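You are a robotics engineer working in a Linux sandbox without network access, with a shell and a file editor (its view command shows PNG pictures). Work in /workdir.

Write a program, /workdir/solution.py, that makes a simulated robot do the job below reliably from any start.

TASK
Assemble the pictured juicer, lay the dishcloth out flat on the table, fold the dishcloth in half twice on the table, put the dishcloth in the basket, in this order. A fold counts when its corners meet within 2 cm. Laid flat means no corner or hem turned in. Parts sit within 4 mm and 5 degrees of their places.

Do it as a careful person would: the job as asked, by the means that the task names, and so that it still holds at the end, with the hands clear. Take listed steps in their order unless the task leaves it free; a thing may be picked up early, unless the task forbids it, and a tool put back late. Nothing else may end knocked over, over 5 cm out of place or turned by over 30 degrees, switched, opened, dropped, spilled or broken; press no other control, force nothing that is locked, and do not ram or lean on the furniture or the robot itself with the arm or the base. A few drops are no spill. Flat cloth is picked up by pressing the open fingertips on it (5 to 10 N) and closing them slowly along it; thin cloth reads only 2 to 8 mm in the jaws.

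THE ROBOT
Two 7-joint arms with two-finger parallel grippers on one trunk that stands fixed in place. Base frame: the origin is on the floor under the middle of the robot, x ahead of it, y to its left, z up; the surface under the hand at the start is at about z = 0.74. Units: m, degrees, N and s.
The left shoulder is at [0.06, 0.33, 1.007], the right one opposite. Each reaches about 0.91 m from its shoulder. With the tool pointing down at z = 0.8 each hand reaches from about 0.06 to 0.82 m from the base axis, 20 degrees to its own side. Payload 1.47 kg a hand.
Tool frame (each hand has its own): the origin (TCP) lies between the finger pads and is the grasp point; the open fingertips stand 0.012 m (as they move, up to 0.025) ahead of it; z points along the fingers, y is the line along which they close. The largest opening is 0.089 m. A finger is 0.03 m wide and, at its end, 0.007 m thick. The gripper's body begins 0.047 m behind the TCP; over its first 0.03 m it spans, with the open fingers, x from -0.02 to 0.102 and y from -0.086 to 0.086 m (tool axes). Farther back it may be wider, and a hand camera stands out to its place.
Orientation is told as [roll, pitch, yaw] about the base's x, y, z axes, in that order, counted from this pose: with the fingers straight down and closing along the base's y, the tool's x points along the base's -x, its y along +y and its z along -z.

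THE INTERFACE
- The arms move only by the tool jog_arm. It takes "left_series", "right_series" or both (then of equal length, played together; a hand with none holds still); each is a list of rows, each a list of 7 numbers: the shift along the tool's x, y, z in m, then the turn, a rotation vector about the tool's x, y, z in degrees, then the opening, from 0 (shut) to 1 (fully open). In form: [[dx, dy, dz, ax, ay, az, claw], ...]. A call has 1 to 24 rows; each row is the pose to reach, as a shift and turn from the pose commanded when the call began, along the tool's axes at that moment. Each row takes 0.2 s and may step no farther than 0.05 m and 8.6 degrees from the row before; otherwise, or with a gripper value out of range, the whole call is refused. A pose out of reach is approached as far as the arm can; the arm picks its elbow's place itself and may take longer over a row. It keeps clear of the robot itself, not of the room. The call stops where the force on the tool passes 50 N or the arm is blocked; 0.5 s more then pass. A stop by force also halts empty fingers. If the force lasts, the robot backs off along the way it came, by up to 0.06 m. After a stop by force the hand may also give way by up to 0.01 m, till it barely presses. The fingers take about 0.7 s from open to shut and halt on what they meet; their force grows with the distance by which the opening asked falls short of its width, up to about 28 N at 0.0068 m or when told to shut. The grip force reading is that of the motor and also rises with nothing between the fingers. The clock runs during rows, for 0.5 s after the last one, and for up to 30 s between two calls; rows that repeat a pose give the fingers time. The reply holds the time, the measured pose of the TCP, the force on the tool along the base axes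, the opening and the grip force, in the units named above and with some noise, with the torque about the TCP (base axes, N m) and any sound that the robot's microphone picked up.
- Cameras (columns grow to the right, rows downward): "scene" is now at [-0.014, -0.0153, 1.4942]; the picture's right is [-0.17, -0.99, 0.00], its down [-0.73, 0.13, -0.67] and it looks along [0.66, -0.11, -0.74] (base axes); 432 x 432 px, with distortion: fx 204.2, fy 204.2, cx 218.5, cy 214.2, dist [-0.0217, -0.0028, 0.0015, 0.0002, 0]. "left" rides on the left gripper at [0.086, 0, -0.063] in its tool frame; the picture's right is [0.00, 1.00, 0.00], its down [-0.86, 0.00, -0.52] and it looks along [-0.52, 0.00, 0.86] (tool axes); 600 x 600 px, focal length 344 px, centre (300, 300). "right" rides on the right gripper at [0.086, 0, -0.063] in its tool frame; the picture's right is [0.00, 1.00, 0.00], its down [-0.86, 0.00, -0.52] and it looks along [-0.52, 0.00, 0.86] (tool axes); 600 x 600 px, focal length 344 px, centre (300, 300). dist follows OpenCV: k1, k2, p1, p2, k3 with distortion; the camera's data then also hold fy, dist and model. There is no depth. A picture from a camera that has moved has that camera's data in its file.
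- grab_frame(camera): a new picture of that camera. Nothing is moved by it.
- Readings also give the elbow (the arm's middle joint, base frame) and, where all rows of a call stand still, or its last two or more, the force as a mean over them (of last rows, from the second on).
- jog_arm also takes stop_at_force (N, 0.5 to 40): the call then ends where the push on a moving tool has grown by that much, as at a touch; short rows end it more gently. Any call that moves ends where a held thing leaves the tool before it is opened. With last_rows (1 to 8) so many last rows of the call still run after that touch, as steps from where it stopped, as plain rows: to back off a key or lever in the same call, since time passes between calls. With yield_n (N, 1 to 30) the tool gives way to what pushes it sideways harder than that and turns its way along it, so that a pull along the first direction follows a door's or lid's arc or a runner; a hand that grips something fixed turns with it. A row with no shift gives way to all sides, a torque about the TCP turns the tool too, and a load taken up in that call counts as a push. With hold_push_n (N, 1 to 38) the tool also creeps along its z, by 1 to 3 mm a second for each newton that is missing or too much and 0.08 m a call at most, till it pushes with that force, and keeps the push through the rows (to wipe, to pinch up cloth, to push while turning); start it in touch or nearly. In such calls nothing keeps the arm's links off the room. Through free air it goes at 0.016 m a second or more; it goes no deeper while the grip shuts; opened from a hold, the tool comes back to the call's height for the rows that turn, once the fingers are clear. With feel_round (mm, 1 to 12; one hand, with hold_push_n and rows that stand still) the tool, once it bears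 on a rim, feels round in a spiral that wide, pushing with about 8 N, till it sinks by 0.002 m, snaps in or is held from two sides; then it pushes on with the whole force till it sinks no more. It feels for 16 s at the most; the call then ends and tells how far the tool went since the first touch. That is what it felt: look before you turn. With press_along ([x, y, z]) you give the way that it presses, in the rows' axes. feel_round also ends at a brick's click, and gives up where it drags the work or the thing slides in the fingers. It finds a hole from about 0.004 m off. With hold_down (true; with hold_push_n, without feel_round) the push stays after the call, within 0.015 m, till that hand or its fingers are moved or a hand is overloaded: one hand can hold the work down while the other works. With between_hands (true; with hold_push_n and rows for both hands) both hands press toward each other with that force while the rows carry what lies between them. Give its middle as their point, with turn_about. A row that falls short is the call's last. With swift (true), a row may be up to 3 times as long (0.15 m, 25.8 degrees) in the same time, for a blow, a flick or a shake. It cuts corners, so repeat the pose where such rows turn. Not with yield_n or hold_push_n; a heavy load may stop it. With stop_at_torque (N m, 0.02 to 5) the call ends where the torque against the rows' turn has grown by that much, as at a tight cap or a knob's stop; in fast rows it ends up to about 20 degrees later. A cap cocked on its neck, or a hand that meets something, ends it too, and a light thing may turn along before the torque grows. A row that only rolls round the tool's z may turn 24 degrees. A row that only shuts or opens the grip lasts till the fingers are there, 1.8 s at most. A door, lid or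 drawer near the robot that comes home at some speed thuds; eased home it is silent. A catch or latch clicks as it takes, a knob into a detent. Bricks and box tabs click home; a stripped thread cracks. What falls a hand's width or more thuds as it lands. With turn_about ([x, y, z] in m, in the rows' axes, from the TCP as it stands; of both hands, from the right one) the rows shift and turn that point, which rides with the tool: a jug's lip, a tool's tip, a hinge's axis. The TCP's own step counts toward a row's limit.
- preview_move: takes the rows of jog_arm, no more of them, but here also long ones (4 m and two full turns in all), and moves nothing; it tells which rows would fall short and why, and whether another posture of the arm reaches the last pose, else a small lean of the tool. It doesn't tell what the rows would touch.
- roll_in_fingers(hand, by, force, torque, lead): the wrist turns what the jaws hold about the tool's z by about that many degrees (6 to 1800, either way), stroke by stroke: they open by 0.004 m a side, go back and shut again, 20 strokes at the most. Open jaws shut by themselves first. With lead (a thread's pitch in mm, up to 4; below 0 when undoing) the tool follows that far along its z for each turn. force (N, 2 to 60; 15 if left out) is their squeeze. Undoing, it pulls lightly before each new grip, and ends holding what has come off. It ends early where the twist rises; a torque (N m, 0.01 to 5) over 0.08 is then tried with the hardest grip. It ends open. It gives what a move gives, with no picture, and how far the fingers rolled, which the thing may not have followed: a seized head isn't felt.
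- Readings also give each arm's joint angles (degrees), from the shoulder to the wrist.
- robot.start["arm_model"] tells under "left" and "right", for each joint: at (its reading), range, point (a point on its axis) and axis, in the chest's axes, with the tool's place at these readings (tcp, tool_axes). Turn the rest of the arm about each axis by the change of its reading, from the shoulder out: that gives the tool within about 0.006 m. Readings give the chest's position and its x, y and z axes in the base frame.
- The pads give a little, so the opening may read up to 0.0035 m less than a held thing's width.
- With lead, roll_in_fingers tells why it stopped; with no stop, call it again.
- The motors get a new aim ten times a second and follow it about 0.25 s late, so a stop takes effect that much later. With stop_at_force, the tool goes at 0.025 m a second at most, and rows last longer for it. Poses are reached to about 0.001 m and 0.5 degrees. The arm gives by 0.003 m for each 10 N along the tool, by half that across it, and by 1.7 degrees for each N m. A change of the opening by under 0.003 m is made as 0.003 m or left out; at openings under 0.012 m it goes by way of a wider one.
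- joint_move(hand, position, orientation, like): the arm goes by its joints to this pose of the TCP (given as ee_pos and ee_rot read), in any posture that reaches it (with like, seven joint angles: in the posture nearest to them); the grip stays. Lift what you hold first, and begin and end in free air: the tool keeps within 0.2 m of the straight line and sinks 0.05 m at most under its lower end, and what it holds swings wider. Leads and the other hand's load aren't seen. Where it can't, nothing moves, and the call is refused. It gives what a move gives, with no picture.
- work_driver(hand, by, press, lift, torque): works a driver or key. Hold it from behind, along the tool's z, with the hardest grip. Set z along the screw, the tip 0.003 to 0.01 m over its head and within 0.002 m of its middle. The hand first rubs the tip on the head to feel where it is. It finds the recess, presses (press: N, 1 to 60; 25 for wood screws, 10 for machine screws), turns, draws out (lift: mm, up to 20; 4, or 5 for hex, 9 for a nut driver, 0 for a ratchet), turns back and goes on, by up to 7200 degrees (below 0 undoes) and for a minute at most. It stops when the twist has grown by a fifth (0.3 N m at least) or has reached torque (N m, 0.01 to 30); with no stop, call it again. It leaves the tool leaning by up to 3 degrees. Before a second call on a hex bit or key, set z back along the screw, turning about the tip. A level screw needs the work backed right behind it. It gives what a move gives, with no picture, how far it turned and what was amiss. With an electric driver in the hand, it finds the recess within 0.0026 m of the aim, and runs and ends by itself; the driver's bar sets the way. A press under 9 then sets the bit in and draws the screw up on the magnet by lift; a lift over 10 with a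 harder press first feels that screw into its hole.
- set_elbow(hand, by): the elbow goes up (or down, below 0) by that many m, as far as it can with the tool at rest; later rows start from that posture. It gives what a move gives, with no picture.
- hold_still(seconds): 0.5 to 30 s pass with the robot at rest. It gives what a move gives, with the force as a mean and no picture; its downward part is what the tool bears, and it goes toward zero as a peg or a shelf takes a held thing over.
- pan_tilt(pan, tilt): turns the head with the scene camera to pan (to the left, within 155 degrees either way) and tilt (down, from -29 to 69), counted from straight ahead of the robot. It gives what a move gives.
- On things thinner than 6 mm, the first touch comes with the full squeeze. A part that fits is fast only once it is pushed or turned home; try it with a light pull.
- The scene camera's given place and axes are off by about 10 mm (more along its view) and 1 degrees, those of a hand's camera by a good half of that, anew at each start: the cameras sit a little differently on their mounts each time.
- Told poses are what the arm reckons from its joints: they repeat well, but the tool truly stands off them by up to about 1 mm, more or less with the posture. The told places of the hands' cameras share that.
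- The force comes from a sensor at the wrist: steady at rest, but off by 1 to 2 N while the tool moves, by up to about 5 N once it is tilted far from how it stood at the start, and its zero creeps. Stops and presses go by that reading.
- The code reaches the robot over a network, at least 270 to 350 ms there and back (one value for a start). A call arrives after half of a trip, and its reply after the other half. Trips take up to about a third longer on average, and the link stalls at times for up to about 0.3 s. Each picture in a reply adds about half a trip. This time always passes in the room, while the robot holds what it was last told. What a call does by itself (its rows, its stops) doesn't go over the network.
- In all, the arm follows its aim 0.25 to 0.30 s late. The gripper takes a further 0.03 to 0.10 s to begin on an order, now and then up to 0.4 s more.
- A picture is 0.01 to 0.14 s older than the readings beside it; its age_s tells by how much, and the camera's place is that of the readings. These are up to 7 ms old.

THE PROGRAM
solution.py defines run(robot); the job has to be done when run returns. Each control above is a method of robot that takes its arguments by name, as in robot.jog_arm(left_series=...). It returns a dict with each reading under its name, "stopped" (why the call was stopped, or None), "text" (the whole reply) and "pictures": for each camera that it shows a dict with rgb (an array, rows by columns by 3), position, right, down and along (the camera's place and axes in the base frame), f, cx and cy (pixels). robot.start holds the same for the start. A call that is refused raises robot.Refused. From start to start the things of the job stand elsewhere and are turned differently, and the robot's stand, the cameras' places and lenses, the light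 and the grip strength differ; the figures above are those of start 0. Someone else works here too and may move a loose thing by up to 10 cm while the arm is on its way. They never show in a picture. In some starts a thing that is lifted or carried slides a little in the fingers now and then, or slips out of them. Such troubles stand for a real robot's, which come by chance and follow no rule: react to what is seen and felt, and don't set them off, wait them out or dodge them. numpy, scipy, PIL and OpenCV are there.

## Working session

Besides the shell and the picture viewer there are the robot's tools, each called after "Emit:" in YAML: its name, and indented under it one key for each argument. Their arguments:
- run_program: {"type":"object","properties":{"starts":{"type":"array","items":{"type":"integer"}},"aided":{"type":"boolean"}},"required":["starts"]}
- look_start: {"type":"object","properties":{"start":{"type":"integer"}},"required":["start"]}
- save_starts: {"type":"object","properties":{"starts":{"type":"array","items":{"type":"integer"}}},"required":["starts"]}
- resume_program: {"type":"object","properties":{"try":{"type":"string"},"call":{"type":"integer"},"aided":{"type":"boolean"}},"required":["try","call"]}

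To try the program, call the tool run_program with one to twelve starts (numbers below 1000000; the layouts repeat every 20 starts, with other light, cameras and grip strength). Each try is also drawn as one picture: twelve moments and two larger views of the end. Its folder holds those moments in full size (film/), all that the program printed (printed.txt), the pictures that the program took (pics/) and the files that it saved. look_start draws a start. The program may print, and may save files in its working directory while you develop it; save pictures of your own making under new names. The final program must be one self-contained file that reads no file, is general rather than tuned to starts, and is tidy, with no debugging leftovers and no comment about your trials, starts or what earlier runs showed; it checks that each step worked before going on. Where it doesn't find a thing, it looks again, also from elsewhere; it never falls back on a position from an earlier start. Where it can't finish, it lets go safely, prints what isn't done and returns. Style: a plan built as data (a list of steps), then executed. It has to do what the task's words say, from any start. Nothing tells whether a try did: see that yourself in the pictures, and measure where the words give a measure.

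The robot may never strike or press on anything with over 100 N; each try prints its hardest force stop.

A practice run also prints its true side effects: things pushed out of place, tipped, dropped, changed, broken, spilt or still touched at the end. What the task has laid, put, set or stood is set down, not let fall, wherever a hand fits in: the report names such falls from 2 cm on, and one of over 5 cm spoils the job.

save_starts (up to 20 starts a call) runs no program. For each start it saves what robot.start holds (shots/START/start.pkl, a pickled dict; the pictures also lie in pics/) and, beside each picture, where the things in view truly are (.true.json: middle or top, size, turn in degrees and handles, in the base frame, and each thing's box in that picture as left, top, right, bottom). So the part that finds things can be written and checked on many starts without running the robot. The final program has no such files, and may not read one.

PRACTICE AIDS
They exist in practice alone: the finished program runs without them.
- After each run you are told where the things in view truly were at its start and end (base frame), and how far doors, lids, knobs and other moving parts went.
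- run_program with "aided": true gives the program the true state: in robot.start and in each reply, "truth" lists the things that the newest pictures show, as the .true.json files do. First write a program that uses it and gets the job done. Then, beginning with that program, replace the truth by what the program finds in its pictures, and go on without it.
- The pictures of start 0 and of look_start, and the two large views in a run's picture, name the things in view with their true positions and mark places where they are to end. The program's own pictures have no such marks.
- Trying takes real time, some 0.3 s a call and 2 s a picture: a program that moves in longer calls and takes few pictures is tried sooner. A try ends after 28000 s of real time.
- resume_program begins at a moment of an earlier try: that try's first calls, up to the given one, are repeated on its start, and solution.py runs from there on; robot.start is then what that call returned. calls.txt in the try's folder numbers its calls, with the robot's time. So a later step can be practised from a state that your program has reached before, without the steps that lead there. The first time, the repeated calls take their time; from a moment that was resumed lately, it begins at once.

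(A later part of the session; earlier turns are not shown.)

Emit:
run_program:
  starts: [161,82,96,107,114,130,152,157,166,172,140,135]
  aided: true

```text
start 161: the program ran to its end; ended at 392 s after 160 calls; force stops 0; side effects: none; picture: runs/063_start161/film.png
truly, at the start (base frame, m): juicer stand middle [0.458, 0.15, 0.754], turned 21.0 degrees; juice cup middle [0.63, 0.48, 0.781], turned 11.0 degrees; pip strainer middle [0.454, 0.47, 0.757], turned -89.0 degrees; pulp sieve middle [0.651, 0.135, 0.753], turned 15.0 degrees; lemon cone middle [0.52, 0.352, 0.771], turned -89.0 degrees; dust dome middle [0.637, 0.335, 0.778], turned -89.0 degrees; lime cone middle [0.461, 0.302, 0.761], turned -89.0 degrees; dome grip middle [0.425, 0.366, 0.755], turned -89.0 degrees; dishcloth middle [0.515, -0.263, 0.755], its own corners [[0.676, -0.249, 0.741], [0.618, -0.372, 0.741], [0.367, -0.291, 0.741], [0.464, -0.093, 0.741]], 44% lying open; table top [0.735, 0.315, 0.74], turned 90.0 degrees; linen tray top [0.839, -0.284, 0.745], turned -103.0 degrees; draining tray middle [0.544, 0.404, 0.746], turned -89.0 degrees
truly, at the end (base frame, m): juicer stand middle [0.457, 0.151, 0.754], turned 22.0 degrees; juice cup middle [0.464, 0.134, 0.793], turned -67.0 degrees; pip strainer middle [0.458, 0.151, 0.832], turned -145.0 degrees; pulp sieve middle [0.457, 0.151, 0.836], turned 138.0 degrees; lemon cone middle [0.457, 0.151, 0.85], turned 51.0 degrees; dust dome middle [0.459, 0.152, 0.869], turned -176.0 degrees; dome grip middle [0.459, 0.152, 0.902], turned -179.0 degrees; dishcloth middle [0.515, -0.263, 0.755], its own corners [[0.676, -0.249, 0.741], [0.618, -0.372, 0.741], [0.367, -0.291, 0.741], [0.464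, -0.093, 0.741]], 44% lying open; table top [0.735, 0.315, 0.74], turned 90.0 degrees; linen tray top [0.839, -0.284, 0.745], turned -103.0 degrees

start 82: the program ran to its end; ended at 335 s after 149 calls; force stops 0; side effects: none; picture: runs/063_start82/film.png
truly, at the start (base frame, m): juicer stand middle [0.43, 0.047, 0.754], turned -60.0 degrees; juice cup middle [0.573, 0.429, 0.781], turned 12.0 degrees; pip strainer middle [0.397, 0.419, 0.757], turned -88.0 degrees; pulp sieve middle [0.64, 0.087, 0.753], turned 80.0 degrees; lemon cone middle [0.464, 0.301, 0.771], turned -88.0 degrees; dust dome middle [0.581, 0.284, 0.778], turned -88.0 degrees; lime cone middle [0.405, 0.251, 0.761], turned -88.0 degrees; dome grip middle [0.368, 0.314, 0.755], turned -88.0 degrees; dishcloth middle [0.467, -0.27, 0.755], its own corners [[0.623, -0.24, 0.741], [0.557, -0.403, 0.741], [0.338, -0.27, 0.741], [0.417, -0.104, 0.741]], 45% lying open; table top [0.685, 0.265, 0.74], turned 90.0 degrees; linen tray top [0.742, -0.302, 0.745], turned -81.0 degrees; draining tray middle [0.487, 0.354, 0.746], turned -88.0 degrees; basket middle [0.742, -0.302, 0.76], turned -81.0 degrees
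truly, at the end (base frame, m): juicer stand middle [0.43, 0.047, 0.754], turned -60.0 degrees; juice cup middle [0.43, 0.028, 0.793], turned -88.0 degrees; pip strainer middle [0.43, 0.045, 0.832], turned 168.0 degrees; pulp sieve middle [0.429, 0.044, 0.836], turned 91.0 degrees; lemon cone middle [0.43, 0.046, 0.85], turned 47.0 degrees; dust dome middle [0.431, 0.044, 0.869], turned -178.0 degrees; dome grip middle [0.431, 0.044, 0.902], turned -177.0 degrees; dishcloth middle [0.467, -0.27, 0.755], its own corners [[0.623, -0.24, 0.741], [0.557, -0.403, 0.741], [0.338, -0.27, 0.741], [0.417, -0.104, 0.741]], 45% lying open; table top [0.685, 0.265, 0.74], turned 90.0 degrees; linen tray top [0.742, -0.302, 0.745], turned -81.0 degrees

start 96: the program ran to its end; ended at 328 s after 146 calls; force stops 0; side effects: none; picture: runs/063_start96/film.png
truly, at the start (base frame, m): juicer stand middle [0.491, 0.149, 0.754], turned -65.0 degrees; juice cup middle [0.602, 0.499, 0.781], turned 83.0 degrees; pip strainer middle [0.458, 0.508, 0.757], turned 8.0 degrees; pulp sieve middle [0.663, 0.125, 0.753], turned -31.0 degrees; lemon cone middle [0.517, 0.365, 0.771], turned -92.0 degrees; dust dome middle [0.634, 0.34, 0.778], turned -92.0 degrees; lime cone middle [0.456, 0.319, 0.761], turned -92.0 degrees; dome grip middle [0.423, 0.384, 0.755], turned -92.0 degrees; dishcloth middle [0.53, -0.284, 0.754], its own corners [[0.666, -0.26, 0.741], [0.625, -0.404, 0.741], [0.438, -0.269, 0.745], [0.462, -0.117, 0.741]], 41% lying open; table top [0.735, 0.315, 0.74], turned 90.0 degrees; linen tray top [0.838, -0.242, 0.745], turned -81.0 degrees; draining tray middle [0.544, 0.416, 0.746], turned -92.0 degrees
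truly, at the end (base frame, m): juicer stand middle [0.491, 0.149, 0.754], turned -65.0 degrees; juice cup middle [0.493, 0.131, 0.793], turned -86.0 degrees; pip strainer middle [0.491, 0.148, 0.832], turned -111.0 degrees; pulp sieve middle [0.491, 0.147, 0.836], turned -86.0 degrees; lemon cone middle [0.492, 0.147, 0.85], turned 48.0 degrees; dust dome middle [0.491, 0.146, 0.869], turned -178.0 degrees; dome grip middle [0.491, 0.146, 0.902], turned 168.0 degrees; dishcloth middle [0.53, -0.284, 0.754], its own corners [[0.666, -0.26, 0.741], [0.625, -0.404, 0.741], [0.438, -0.269, 0.745], [0.462, -0.117, 0.741]], 41% lying open; table top [0.735, 0.315, 0.74], turned 90.0 degrees; linen tray top [0.838, -0.242, 0.745], turned -81.0 degrees

start 107: the program ran to its end; ended at 401 s after 169 calls; force stops 0; side effects: none; picture: runs/063_start107/film.png
truly, at the start (base frame, m): juicer stand middle [0.309, -0.029, 0.754], turned -41.0 degrees; juice cup middle [0.483, 0.335, 0.781], turned 10.0 degrees; pip strainer middle [0.285, 0.326, 0.757], turned -76.0 degrees; pulp sieve middle [0.484, 0.0, 0.753], turned 141.0 degrees; lemon cone middle [0.37, 0.21, 0.771], turned -90.0 degrees; dust dome middle [0.487, 0.19, 0.778], turned -90.0 degrees; lime cone middle [0.31, 0.162, 0.761], turned -90.0 degrees; dome grip middle [0.275, 0.226, 0.755], turned -90.0 degrees; dishcloth middle [0.393, -0.446, 0.753], its own corners [[0.54, -0.395, 0.741], [0.481, -0.569, 0.741], [0.271, -0.444, 0.741], [0.318, -0.287, 0.741]], 44% lying open; table top [0.585, 0.165, 0.74], turned 90.0 degrees; linen tray top [0.698, -0.414, 0.745], turned -78.0 degrees; draining tray middle [0.395, 0.262, 0.746], turned -90.0 degrees; leaflet middle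 [0.705, 0.111, 0.873], turned -94.0 degrees
truly, at the end (base frame, m): juicer stand middle [0.309, -0.029, 0.754], turned -41.0 degrees; juice cup middle [0.322, -0.018, 0.793], turned 45.0 degrees; pip strainer middle [0.309, -0.032, 0.832], turned -31.0 degrees; pulp sieve middle [0.308, -0.031, 0.836], turned -135.0 degrees; lemon cone middle [0.308, -0.032, 0.85], turned 105.0 degrees; dust dome middle [0.31, -0.032, 0.869], turned -30.0 degrees; dome grip middle [0.31, -0.032, 0.902], turned -14.0 degrees; dishcloth middle [0.393, -0.446, 0.753], its own corners [[0.54, -0.395, 0.741], [0.481, -0.569, 0.741], [0.271, -0.444, 0.741], [0.318, -0.287, 0.741]], 44% lying open; table top [0.585, 0.165, 0.74], turned 90.0 degrees; linen tray top [0.698, -0.414, 0.745], turned -78.0 degrees

start 114: the program ran to its end; ended at 340 s after 152 calls; force stops 0; side effects: none; picture: runs/063_start114/film.png
truly, at the start (base frame, m): juicer stand middle [0.407, -0.016, 0.754], turned 102.0 degrees; juice cup middle [0.572, 0.338, 0.781], turned 15.0 degrees; pip strainer middle [0.397, 0.317, 0.757], turned -85.0 degrees; pulp sieve middle [0.581, 0.02, 0.753], turned 16.0 degrees; lemon cone middle [0.47, 0.203, 0.771], turned -85.0 degrees; dust dome middle [0.588, 0.193, 0.778], turned -85.0 degrees; lime cone middle [0.415, 0.15, 0.761], turned -85.0 degrees; dome grip middle [0.374, 0.211, 0.755], turned -85.0 degrees; dishcloth middle [0.469, -0.451, 0.752], its own corners [[0.62, -0.45, 0.741], [0.521, -0.569, 0.742], [0.386, -0.416, 0.741], [0.437, -0.276, 0.741]], 43% lying open; table top [0.685, 0.165, 0.74], turned 90.0 degrees; linen tray top [0.869, -0.412, 0.745], turned -61.0 degrees; draining tray middle [0.491,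 0.257, 0.746], turned -85.0 degrees
truly, at the end (base frame, m): juicer stand middle [0.407, -0.017, 0.754], turned 102.0 degrees; juice cup middle [0.409, -0.036, 0.793], turned -87.0 degrees; pip strainer middle [0.408, -0.019, 0.832], turned -167.0 degrees; pulp sieve middle [0.408, -0.02, 0.836], turned 97.0 degrees; lemon cone middle [0.409, -0.02, 0.85], turned -18.0 degrees; dust dome middle [0.407, -0.019, 0.869], turned -155.0 degrees; dome grip middle [0.407, -0.019, 0.902], turned -165.0 degrees; dishcloth middle [0.469, -0.451, 0.752], its own corners [[0.62, -0.45, 0.741], [0.521, -0.569, 0.742], [0.386, -0.416, 0.741], [0.437, -0.276, 0.741]], 43% lying open; table top [0.685, 0.165, 0.74], turned 90.0 degrees; linen tray top [0.869, -0.412, 0.745], turned -61.0 degrees

start 130: the program ran to its end; ended at 349 s after 155 calls; force stops 0; side effects: none; picture: runs/063_start130/film.png
truly, at the start (base frame, m): juicer stand middle [0.317, 0.143, 0.754], turned -122.0 degrees; juice cup middle [0.472, 0.488, 0.781], turned 10.0 degrees; pip strainer middle [0.297, 0.484, 0.757], turned -90.0 degrees; pulp sieve middle [0.497, 0.158, 0.753], turned -147.0 degrees; lemon cone middle [0.359, 0.364, 0.771], turned -90.0 degrees; dust dome middle [0.476, 0.343, 0.778], turned -90.0 degrees; lime cone middle [0.299, 0.316, 0.761], turned -90.0 degrees; dome grip middle [0.264, 0.38, 0.755], turned -90.0 degrees; dishcloth middle [0.398, -0.238, 0.756], its own corners [[0.558, -0.217, 0.741], [0.507, -0.345, 0.741], [0.287, -0.231, 0.741], [0.334, -0.073, 0.741]], 43% lying open; table top [0.585, 0.315, 0.74], turned 90.0 degrees; linen tray top [0.768, -0.276, 0.745], turned -102.0 degrees; draining tray middle [0.384,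 0.416, 0.746], turned -90.0 degrees; leaflet middle [0.718, 0.115, 0.873], turned -88.0 degrees
truly, at the end (base frame, m): juicer stand middle [0.317, 0.143, 0.754], turned -122.0 degrees; juice cup middle [0.319, 0.125, 0.793], turned -89.0 degrees; pip strainer middle [0.319, 0.143, 0.832], turned 152.0 degrees; pulp sieve middle [0.318, 0.143, 0.836], turned 92.0 degrees; lemon cone middle [0.319, 0.143, 0.85], turned 47.0 degrees; dust dome middle [0.319, 0.143, 0.869], turned -179.0 degrees; dome grip middle [0.319, 0.143, 0.902], turned 166.0 degrees; dishcloth middle [0.398, -0.238, 0.756], its own corners [[0.558, -0.217, 0.741], [0.507, -0.345, 0.741], [0.287, -0.231, 0.741], [0.334, -0.073, 0.741]], 43% lying open; table top [0.585, 0.315, 0.74], turned 90.0 degrees; linen tray top [0.768, -0.276, 0.745], turned -102.0 degrees; draining tray middle [0.384, 0.416, 0.746], turned -90.0 degrees

start 152: the program ran to its end; ended at 368 s after 158 calls; force stops 0; side effects: none; picture: runs/063_start152/film.png
truly, at the start (base frame, m): juicer stand middle [0.337, -0.003, 0.754], turned -83.0 degrees; juice cup middle [0.523, 0.33, 0.781], turned 10.0 degrees; pip strainer middle [0.347, 0.324, 0.757], turned -90.0 degrees; pulp sieve middle [0.51, 0.025, 0.753], turned 112.0 degrees; lemon cone middle [0.411, 0.204, 0.771], turned -90.0 degrees; dust dome middle [0.528, 0.185, 0.778], turned -90.0 degrees; lime cone middle [0.351, 0.156, 0.761], turned -90.0 degrees; dome grip middle [0.315, 0.219, 0.755], turned -90.0 degrees; dishcloth middle [0.414, -0.378, 0.75], its own corners [[0.549, -0.38, 0.741], [0.46, -0.517, 0.741], [0.3, -0.353, 0.741], [0.391, -0.206, 0.741]], 44% lying open; table top [0.635, 0.165, 0.74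], turned 90.0 degrees; linen tray top [0.819, -0.398, 0.745], turned -94.0 degrees; draining tray middle [0.435, 0.256, 0.746], turned -90.0 degrees; leaflet middle [0.761, 0.007, 0.873], turned -94.0 degrees
truly, at the end (base frame, m): juicer stand middle [0.337, -0.003, 0.754], turned -83.0 degrees; juice cup middle [0.338, -0.022, 0.793], turned -90.0 degrees; pip strainer middle [0.338, -0.004, 0.832], turned -176.0 degrees; pulp sieve middle [0.338, -0.004, 0.836], turned -86.0 degrees; lemon cone middle [0.338, -0.004, 0.85], turned -17.0 degrees; dust dome middle [0.338, -0.003, 0.869], turned -163.0 degrees; dome grip middle [0.338, -0.003, 0.902], turned -144.0 degrees; dishcloth middle [0.414, -0.378, 0.75], its own corners [[0.549, -0.38, 0.741], [0.46, -0.517, 0.741], [0.3, -0.353, 0.741], [0.391, -0.206, 0.741]], 44% lying open; table top [0.635, 0.165, 0.74], turned 90.0 degrees; linen tray top [0.819, -0.398, 0.745], turned -94.0 degrees

start 157: the program ran to its end; ended at 268 s after 111 calls; force stops 0; side effects: none; picture: runs/063_start157/film.png
truly, at the start (base frame, m): juicer stand middle [0.384, 0.125, 0.754], turned 45.0 degrees; juice cup middle [0.514, 0.482, 0.781], turned 7.0 degrees; pip strainer middle [0.338, 0.485, 0.757], turned -93.0 degrees; pulp sieve middle [0.588, 0.129, 0.753], turned -86.0 degrees; lemon cone middle [0.395, 0.362, 0.771], turned -93.0 degrees; dust dome middle [0.511, 0.337, 0.778], turned -93.0 degrees; lime cone middle [0.333, 0.317, 0.761], turned -93.0 degrees; dome grip middle [0.301, 0.383, 0.755], turned -93.0 degrees; dishcloth middle [0.438, -0.283, 0.753], its own corners [[0.568, -0.22, 0.741], [0.539, -0.374, 0.741], [0.32, -0.308, 0.749], [0.337, -0.145, 0.741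]], 42% lying open; table top [0.635, 0.315, 0.74], turned 90.0 degrees; linen tray top [0.811, -0.25, 0.745], turned -94.0 degrees; draining tray middle [0.423, 0.413, 0.746], turned -93.0 degrees; leaflet middle [0.758, 0.159, 0.873], turned -91.0 degrees
truly, at the end (base frame, m): juicer stand middle [0.384, 0.125, 0.754], turned 45.0 degrees; juice cup middle [0.383, 0.106, 0.793], turned -92.0 degrees; pip strainer middle [0.383, 0.124, 0.832], turned 152.0 degrees; pulp sieve middle [0.588, 0.129, 0.753], turned -86.0 degrees; lemon cone middle [0.395, 0.362, 0.771], turned -93.0 degrees; dust dome middle [0.511, 0.337, 0.778], turned -93.0 degrees; lime cone middle [0.333, 0.317, 0.761], turned -93.0 degrees; dome grip middle [0.301, 0.383, 0.755], turned -93.0 degrees; dishcloth middle [0.438, -0.283, 0.753], its own corners [[0.568, -0.22, 0.741], [0.539, -0.374, 0.741], [0.32, -0.308, 0.749], [0.337, -0.145, 0.741]], 42% lying open; table top [0.635, 0.315, 0.74], turned 90.0 degrees; linen tray top [0.811, -0.25, 0.745], turned -94.0 degrees; leaflet middle [0.758, 0.159, 0.873], turned -91.0 degrees; draining tray middle [0.423, 0.413, 0.746], turned -93.0 degrees
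<run_path>.Trouble: the strainer is not to be seen standing anywhere

start 166: the program ran to its end; ended at 333 s after 145 calls; force stops 0; side effects: none; picture: runs/063_start166/film.png
truly, at the start (base frame, m): juicer stand middle [0.442, -0.045, 0.754], turned -112.0 degrees; juice cup middle [0.583, 0.335, 0.781], turned 10.0 degrees; pip strainer middle [0.407, 0.33, 0.757], turned -90.0 degrees; pulp sieve middle [0.615, -0.029, 0.753], turned -109.0 degrees; lemon cone middle [0.47, 0.21, 0.771], turned -90.0 degrees; dust dome middle [0.587, 0.19, 0.778], turned -90.0 degrees; lime cone middle [0.41, 0.162, 0.761], turned -90.0 degrees; dome grip middle [0.375, 0.226, 0.755], turned -90.0 degrees; dishcloth middle [0.471, -0.455, 0.75], its own corners [[0.592, -0.414, 0.741], [0.554, -0.567, 0.741], [0.348, -0.469, 0.741], [0.396, -0.295, 0.741]], 45% lying open; table top [0.685, 0.165, 0.74], turned 90.0 degrees; linen tray top [0.85, -0.393, 0.745], turned -72.0 degrees; draining tray middle [0.495, 0.262, 0.746], turned -90.0 degrees; leaflet middle [0.809, 0.028, 0.873], turned -86.0 degrees; basket middle [0.85, -0.393, 0.76], turned -72.0 degrees
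truly, at the end (base frame, m): juicer stand middle [0.442, -0.045, 0.754], turned -112.0 degrees; juice cup middle [0.444, -0.063, 0.793], turned -88.0 degrees; pip strainer middle [0.444, -0.045, 0.832], turned -179.0 degrees; pulp sieve middle [0.443, -0.046, 0.836], turned -89.0 degrees; lemon cone middle [0.443, -0.046, 0.85], turned -29.0 degrees; dust dome middle [0.444, -0.044, 0.869], turned -164.0 degrees; dome grip middle [0.444, -0.044, 0.902], turned -164.0 degrees; dishcloth middle [0.471, -0.455, 0.75], its own corners [[0.592, -0.414, 0.741], [0.554, -0.567, 0.741], [0.348, -0.469, 0.741], [0.396, -0.295, 0.741]], 45% lying open; table top [0.685, 0.165, 0.74], turned 90.0 degrees; linen tray top [0.85, -0.393, 0.745], turned -72.0 degrees

start 172: the program ran to its end; ended at 338 s after 148 calls; force stops 0; side effects: none; picture: runs/063_start172/film.png
truly, at the start (base frame, m): juicer stand middle [0.337, -0.003, 0.754], turned -83.0 degrees; juice cup middle [0.523, 0.33, 0.781], turned 10.0 degrees; pip strainer middle [0.347, 0.324, 0.757], turned -90.0 degrees; pulp sieve middle [0.51, 0.025, 0.753], turned 112.0 degrees; lemon cone middle [0.411, 0.204, 0.771], turned -90.0 degrees; dust dome middle [0.528, 0.185, 0.778], turned -90.0 degrees; lime cone middle [0.351, 0.156, 0.761], turned -90.0 degrees; dome grip middle [0.315, 0.219, 0.755], turned -90.0 degrees; dishcloth middle [0.414, -0.378, 0.75], its own corners [[0.549, -0.38, 0.741], [0.46, -0.517, 0.741], [0.3, -0.353, 0.741], [0.391, -0.206, 0.741]], 44% lying open; table top [0.635, 0.165, 0.74], turned 90.0 degrees; linen tray top [0.819, -0.398, 0.745], turned -94.0 degrees; draining tray middle [0.435, 0.256, 0.746], turned -90.0 degrees; leaflet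 middle [0.761, 0.007, 0.873], turned -94.0 degrees
truly, at the end (base frame, m): juicer stand middle [0.337, -0.003, 0.754], turned -83.0 degrees; juice cup middle [0.338, -0.021, 0.793], turned -87.0 degrees; pip strainer middle [0.337, -0.003, 0.832], turned -177.0 degrees; pulp sieve middle [0.336, -0.001, 0.836], turned -87.0 degrees; lemon cone middle [0.336, -0.003, 0.85], turned -21.0 degrees; dust dome middle [0.336, -0.004, 0.869], turned -161.0 degrees; dome grip middle [0.336, -0.004, 0.902], turned -147.0 degrees; dishcloth middle [0.414, -0.378, 0.75], its own corners [[0.549, -0.38, 0.741], [0.46, -0.517, 0.741], [0.3, -0.353, 0.741], [0.391, -0.206, 0.741]], 44% lying open; table top [0.635, 0.165, 0.74], turned 90.0 degrees; linen tray top [0.819, -0.398, 0.745], turned -94.0 degrees

start 140: the program ran to its end; ended at 359 s after 155 calls; force stops 0; side effects: none; picture: runs/063_start140/film.png
truly, at the start (base frame, m): juicer stand middle [0.383, -0.042, 0.754], turned -106.0 degrees; juice cup middle [0.483, 0.335, 0.781], turned 10.0 degrees; pip strainer middle [0.307, 0.33, 0.757], turned -90.0 degrees; pulp sieve middle [0.546, 0.028, 0.753], turned 111.0 degrees; lemon cone middle [0.37, 0.21, 0.771], turned -90.0 degrees; dust dome middle [0.487, 0.19, 0.778], turned -90.0 degrees; lime cone middle [0.31, 0.162, 0.761], turned -90.0 degrees; dome grip middle [0.275, 0.226, 0.755], turned -90.0 degrees; dishcloth middle [0.365, -0.425, 0.756], its own corners [[0.492, -0.39, 0.741], [0.434, -0.548, 0.741], [0.263, -0.408, 0.741], [0.329, -0.265, 0.741]], 42% lying open; table top [0.585, 0.165, 0.74], turned 90.0 degrees; linen tray top [0.771, -0.402, 0.745], turned -116.0 degrees; draining tray middle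 [0.395, 0.262, 0.746], turned -90.0 degrees; leaflet middle [0.715, 0.02, 0.873], turned -90.0 degrees
truly, at the end (base frame, m): juicer stand middle [0.383, -0.043, 0.754], turned -106.0 degrees; juice cup middle [0.384, -0.062, 0.793], turned -89.0 degrees; pip strainer middle [0.384, -0.045, 0.832], turned -177.0 degrees; pulp sieve middle [0.384, -0.047, 0.836], turned -87.0 degrees; lemon cone middle [0.383, -0.045, 0.85], turned -30.0 degrees; dust dome middle [0.383, -0.045, 0.869], turned -164.0 degrees; dome grip middle [0.383, -0.045, 0.902], turned -149.0 degrees; dishcloth middle [0.365, -0.425, 0.756], its own corners [[0.492, -0.39, 0.741], [0.434, -0.548, 0.741], [0.263, -0.408, 0.741], [0.329, -0.265, 0.741]], 42% lying open; table top [0.585, 0.165, 0.74], turned 90.0 degrees; linen tray top [0.771, -0.402, 0.745], turned -116.0 degrees

start 135: the program ran to its end; ended at 358 s after 163 calls; force stops 0; side effects: none; picture: runs/063_start135/film.png
truly, at the start (base frame, m): juicer stand middle [0.445, 0.125, 0.754], turned 157.0 degrees; juice cup middle [0.583, 0.485, 0.781], turned 10.0 degrees; pip strainer middle [0.407, 0.48, 0.757], turned -90.0 degrees; pulp sieve middle [0.608, 0.15, 0.753], turned 68.0 degrees; lemon cone middle [0.47, 0.36, 0.771], turned -90.0 degrees; dust dome middle [0.587, 0.34, 0.778], turned -90.0 degrees; lime cone middle [0.41, 0.312, 0.761], turned -90.0 degrees; dome grip middle [0.375, 0.376, 0.755], turned -90.0 degrees; dishcloth middle [0.495, -0.279, 0.757], its own corners [[0.625, -0.249, 0.741], [0.574, -0.412, 0.741], [0.396, -0.264, 0.743], [0.439, -0.12, 0.741]], 39% lying open; table top [0.685, 0.315, 0.74], turned 90.0 degrees; linen tray top [0.882, -0.25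, 0.745], turned -74.0 degrees; draining tray middle [0.495, 0.412, 0.746], turned -90.0 degrees
truly, at the end (base frame, m): juicer stand middle [0.445, 0.125, 0.754], turned 157.0 degrees; juice cup middle [0.446, 0.106, 0.793], turned -90.0 degrees; pip strainer middle [0.446, 0.124, 0.832], turned 151.0 degrees; pulp sieve middle [0.447, 0.123, 0.836], turned -90.0 degrees; lemon cone middle [0.447, 0.123, 0.85], turned 45.0 degrees; dust dome middle [0.447, 0.124, 0.869], turned -180.0 degrees; dome grip middle [0.447, 0.124, 0.902], turned 166.0 degrees; dishcloth middle [0.495, -0.279, 0.757], its own corners [[0.625, -0.249, 0.741], [0.574, -0.412, 0.741], [0.396, -0.264, 0.743], [0.439, -0.12, 0.741]], 39% lying open; table top [0.685, 0.315, 0.74], turned 90.0 degrees; linen tray top [0.882, -0.25, 0.745], turned -74.0 degrees; draining tray middle [0.495, 0.412, 0.746], turned -90.0 degrees
```

```bash
cd /workdir && cat runs/063_start157/log.txt | head -80; ls runs/063_start157 runs/063_start157/pics | head -60
```

```text
  #1 1.6 jog_a 4  r [0.4497, -0.1098, 1.1198] [0.0, -0.1, 0.0] F[-0.5, 0.2, 0.2] w0.0888   
  #2 4.9 joint 0  r [0.3, -0.5501, 1.1199] [0.0, 0.0, -179.9] F[0.2, 0.0, 0.3] w0.0888   
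  #3 6.6 jog_a 4  l [0.5387, 0.3198, 1.0709] [0.0, -0.1, 0.1] F[-0.2, 0.0, -0.4] w0.0888   
  #4 9.5 joint 0  l [0.334, 0.2036, 1.0709] [0.0, -0.1, 40.1] F[0.5, 0.4, 0.1] w0.0888   
  #5 pic left
  #6 11.7 joint 0  l [0.48, 0.2349, 1.0643] [0.0, 21.2, 90.1] F[-0.1, 0.8, 0.5] w0.0888   
  #7 pic left
  #8 15.1 joint 0  l [0.4085, 0.3506, 1.062] [0.0, 31.1, -179.9] F[0.1, -0.1, 0.0] w0.0888   
  #9 pic left
  #10 18.4 joint 0  l [0.3374, 0.0997, 1.066] [-0.4, 51.1, 179.6] F[0.1, 0.4, -0.1] w0.0888   
  #11 pic left
  #12 21.2 joint 0  l [0.4531, 0.1651, 1.0638] [-0.2, 20.9, -100.0] F[0.2, -0.1, 0.5] w0.0888   
  #13 pic left
search stand (foot=([0.384, 0.126, 0.744]), score=1.5850136280059814, tilt=(0.0, 0.0)) (([0.384, 0.125, 0.74 ]), 0, 45.0)
search lemon cone (foot=([0.395, 0.363, 0.744]), score=1.2956178188323975, tilt=(0.0, 0.0)) (([0.395, 0.362, 0.744]), 0, -93.0)
search sieve (foot=([0.585, 0.129, 0.744]), score=1.1464734077453613, tilt=(0.0, 0.0)) (([0.588, 0.129, 0.74 ]), 0, -86.0)
search lime cone (foot=([0.333, 0.317, 0.744]), score=1.3181475400924683, tilt=(0.0, 0.0)) (([0.333, 0.317, 0.744]), 0, -93.0)
search grip (foot=([0.3015, 0.3815, 0.744 ]), score=1.3005043268203735, tilt=(0.0, 0.0)) (([0.301, 0.383, 0.744]), 0, -93.0)
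search strainer (foot=([0.338, 0.486, 0.744]), score=0.9176476001739502, tilt=(0.0, 0.0)) (([0.338, 0.485, 0.744]), 0, -93.0)
search dome (foot=([0.5105, 0.3365, 0.744 ]), score=1.0151164531707764, tilt=(0.0, 0.0)) (([0.511, 0.337, 0.744]), 0, -93.0)
search cup (foot=([0.4965, 0.4805, 0.744 ]), score=0.8744051456451416, tilt=(0.0, 0.0)) (([0.4961, 0.4798, 0.744 ]), 0, 7.0)
  #14 34.7 jog_a 7  l [0.3683, 0.0881, 0.8593] [0.2, 31.2, -111.9] F[0.1, 0.2, 0.3] w0.0888   
  #15 pic left
  #16 41.2 jog_a 24  l [0.3987, 0.1348, 0.8792] [12.4, 2.9, 110.5] F[0.1, 0.6, 0.2] w0.0888   
  #17 44.3 jog_a 11  l [0.4115, 0.1563, 0.8599] [0.1, 30.9, 47.9] F[0.3, 0.6, -0.2] w0.0888   
  #18 pic left
  #19 50.2 jog_a 20  l [0.3705, 0.1343, 0.8676] [-0.2, 16.1, 147.8] F[0.3, 0.3, 0.1] w0.0888   
  #20 pic left
true_up [-0.0004 -0.0017  0.0001 -0.0003  0.0005] [-0.0001  0.      0.0001  0.      0.0001 -0.0002  0.     -0.0001  0.0001  0.     -0.0001  0.0001]
===== cup
  #21 54.5 jog_a 12  l [0.3439, 0.117, 0.8599] [-0.2, 31.3, -167.2] F[0.4, 0.6, 0.0] w0.0888   
  #22 pic left
locate stand (foot=([0.3845, 0.125 , 0.74  ]), score=1.2717374563217163, tilt=(0.0, 0.0)) (([0.384, 0.125, 0.74 ]), 0, 45.0)
  #23 59.1 jog_a 15  l [0.4578, 0.4671, 0.9109] [-0.3, 31.0, -161.3] F[0.7, 0.4, 0.1] w0.0888   
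  #24 pic left
locate cup (foot=([0.4955, 0.4795, 0.744 ]), score=0.9832293391227722, tilt=(0.0, 0.0)) (([0.4961, 0.4798, 0.744 ]), 0, 7.0)
  #25 63.7 jog_a 14  l [0.4439, 0.472, 0.9046] [4.4, -0.1, -82.6] F[0.2, 0.3, 0.3] w0.0888   
  #26 pic left
take (foot=([0.496 , 0.4793, 0.744 ]), score=0.8564495838419499, tilt=(0.0, 0.0)) (foot=([0.4957, 0.479 , 0.744 ]), score=0.6747392401713181, tilt=(0.0, 0.0)) (([0.4961, 0.4798, 0.744 ]), 0, 7.0)
  #27 66.0 jog_a 3  l [0.4434, 0.4735, 0.8529] [4.3, 0.1, -84.1] F[0.5, 0.3, -0.1] w0.0276   
  #28 68.2 jog_a 1 {'stop_at_force': 6} l [0.4438, 0.4738, 0.8199] [4.4, 0.1, -84.0] F[0.2, 0.2, 0.0] w0.0276   
  #29 71.2 jog_a 6  l [0.4438, 0.4738, 0.8199] [4.7, 0.0, -84.0] F[0.32, 0.22, 0.11] w0.0056   
held (foot=([0.496 , 0.4793, 0.744 ]), score=0.8564495838419499, tilt=(0.0, 0.0)) (([0.4961, 0.4788, 0.744 ]), 0, 7.0)
  #30 72.8 jog_a 3  l [0.4434, 0.4731, 0.8395] [4.3, 0.1, -84.0] F[0.4, 0.5, -1.0] w0.0056   
  #31 77.8 jog_a 20  l [0.3837, 0.1762, 0.8667] [4.7, 0.2, -180.0] F[0.1, 0.4, -1.2] w0.0056   
  #32 79.2 jog_a 2  l [0.3834, 0.1764, 0.8662] [4.7, 0.2, -179.9] F[0.09, 0.39, -0.97] w0.0056   
  #33 83.1 jog_a 15 {'stop_at_force': 4} l [0.3841, 0.1773, 0.8316] [5.1, 0.1, 180.0] F[0.1, 1.0, 0.5] w0.0056 STOP stopped in row 15 (left hand): force  
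touch -0.3 (([0.384, 0.125, 0.756]), 0, -90.0) (([0.384, 0.125, 0.74 ]), 0, 45.0)
  #34 84.9 jog_a 4  l [0.3832, 0.177, 0.8318] [4.9, 0.1, -180.0] F[0.24, 0.5, 0.0] w0.0136   
  #35 86.2 jog_a 2  l [0.3833, 0.1765, 0.876] [4.9, 0.2, -180.0] F[0.3, 0.2, 0.2] w0.0136   
  #36 89.4 jog_a 11  l [0.3486, 0.1467, 0.9226] [0.2, 31.2, 147.9] F[0.4, 0.5, -0.4] w0.0888   
  #37 pic left
sits (foot=([0.3838, 0.1238, 0.756 ]), score=0.9790760477099525, tilt=(0.0, 0.0)) (([0.384, 0.125, 0.756]), 0, -90.0)
===== strainer
  #38 96.8 jog_a 22  l [0.3264, 0.4469, 0.8621] [-0.1, 31.1, -105.7] F[0.5, 0.3, 0.2] w0.0888   
  #39 pic left
locate strainer (foot=([0.337, 0.485, 0.744]), score=0.8828986287117004, tilt=(0.0, 0.0)) (([0.338, 0.485, 0.744]), 0, -93.0)
  #40 101.0 jog_a 12  l [0.3369, 0.4846, 0.8551] [0.1, 0.0, -150.0] F[0.7, 0.5, 0.8] w0.0888   
  #41 pic left
take (foot=([0.3378, 0.4847, 0.744 ]), score=0.7005921664739179, tilt=(0.0, 0.0)) (foot=([0.3377, 0.4845, 0.744 ]), score=0.7312564759469276, tilt=(0.0, 0.0)) (([0.338, 0.485, 0.744]), 0, -93.0)
  #42 103.3 jog_a 3  l [0.338, 0.485, 0.8042] [0.0, -0.2, -149.9] F[0.5, 0.5, 0.3] w0.0316   
  #43 105.4 jog_a 1 {'stop_at_force': 6} l [0.3378, 0.4846, 0.776] [0.0, -0.2, -149.9] F[0.5, 0.7, 0.2] w0.0316   
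  #44 108.4 jog_a 6  l [0.3381, 0.4844, 0.7761] [0.0, -0.1, -150.0] F[0.3, 0.6, 0.72] w0.01   
held (foot=([0.338 , 0.4843, 0.744 ]), score=0.7005921664739179, tilt=(0.0, 0.0)) (([0.338, 0.485, 0.744]), 0, -93.0)
  #45 109.9 jog_a 3  l [0.3376, 0.484, 0.7953] [0.0, -0.1, -150.0] F[0.3, 0.5, -0.2] w0.01   
  #46 114.9 jog_a 20  l [0.3839, 0.1247, 0.8851] [-0.1, 0.1, 90.9] F[0.5, 0.4, -0.5] w0.0092   
  #47 116.2 jog_a 2  l [0.3841, 0.125, 0.8853] [-0.1, 0.1, 91.0] F[0.34, 0.51, -0.26] w0.0092   
  #48 119.3 jog_a 15 {'stop_at_force': 4} l [0.3844, 0.1244, 0.8612] [-0.1, 0.1, 91.0] F[0.4, 0.5, 0.4] w0.0092 STOP stopped in row 11 (left hand): force  
touch 10.1 (([0.384, 0.124, 0.819]), 0, 148.0) (([0.384, 0.125, 0.756]), 0, -90.0)
  #49 131.8 jog_a 4 {'hold_push_n': 9, 'feel_round': 5} l [0.3788, 0.1258, 0.8634] [-0.5, 0.2, 91.2] F[-0.16, 1.08, 7.73] w0.0 STOP stopped in row 4 (left hand): the held thing left the tool the left tool went since the first touch: [-0.0053, 0.0018, 0.0023] {'the left tool went since the first touch': [-0.0053, 0.0018, 0.0023]}
  #50 133.0 jog_a 1  l [0.3787, 0.1258, 0.8664] [-0.5, 0.2, 91.2] F[0.0, 0.2, 0.0] w0.0   
  #51 134.5 jog_a 7 {'stop_at_force': 4} l [0.3794, 0.125, 0.8633] [-0.5, 0.2, 91.2] F[-0.1, 0.0, 0.7] w0.0 STOP stopped in row 3 (left hand): force  
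felt 12.2 (([0.383, 0.124, 0.819]), 0, 152.0) (([0.3836, 0.124 , 0.756 ]), 0, -92.0)
RETRY (([0.383, 0.124, 0.819]), 0, 152.0)
  #52 138.3 jog_a 14  l [0.3493, 0.1459, 0.922] [0.0, 31.4, 147.6] F[-0.1, 0.8, 0.0] w0.0888   
  #53 pic left
locate cup (foot=([0.3903, 0.1183, 0.756 ]), score=0.5438703298568726, tilt=(0.0, 0.0)) (([0.3836, 0.124 , 0.756 ]), 0, -92.0)
  far (foot=([0.3923, 0.1183, 0.756 ]), score=0.5649934411048889, tilt=(0.0, 0.0))
  #54 140.4 jog_a 2  l [0.3574, 0.1407, 0.9219] [-0.1, 31.4, 147.5] F[-0.1, 0.8, 0.0] w0.0888   
  #55 pic left
runs/063_start157:
calls.txt
cameras.pkl
film
film.png
log.txt
pics
printed.txt
solution.py
states.pkl
truth.pkl

runs/063_start157/pics:
000_left.json
000_left.png
000_right.json
000_right.png
000_scene.json
000_scene.png
006_left.json
006_left.png
009_left.json
009_left.png
011_left.json
011_left.png
014_left.json
014_left.png
016_left.json
016_left.png
019_left.json
019_left.png
023_left.json
023_left.png
026_left.json
026_left.png
028_left.json
028_left.png
031_left.json
031_left.png
033_left.json
033_left.png
049_left.json
049_left.png
052_left.json
052_left.png
054_left.json
054_left.png
070_left.json
070_left.png
073_left.json
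073_left.png
075_left.json
075_left.png
080_left.json
080_left.png
083_left.json
083_left.png
085_left.json
085_left.png
087_left.json
```

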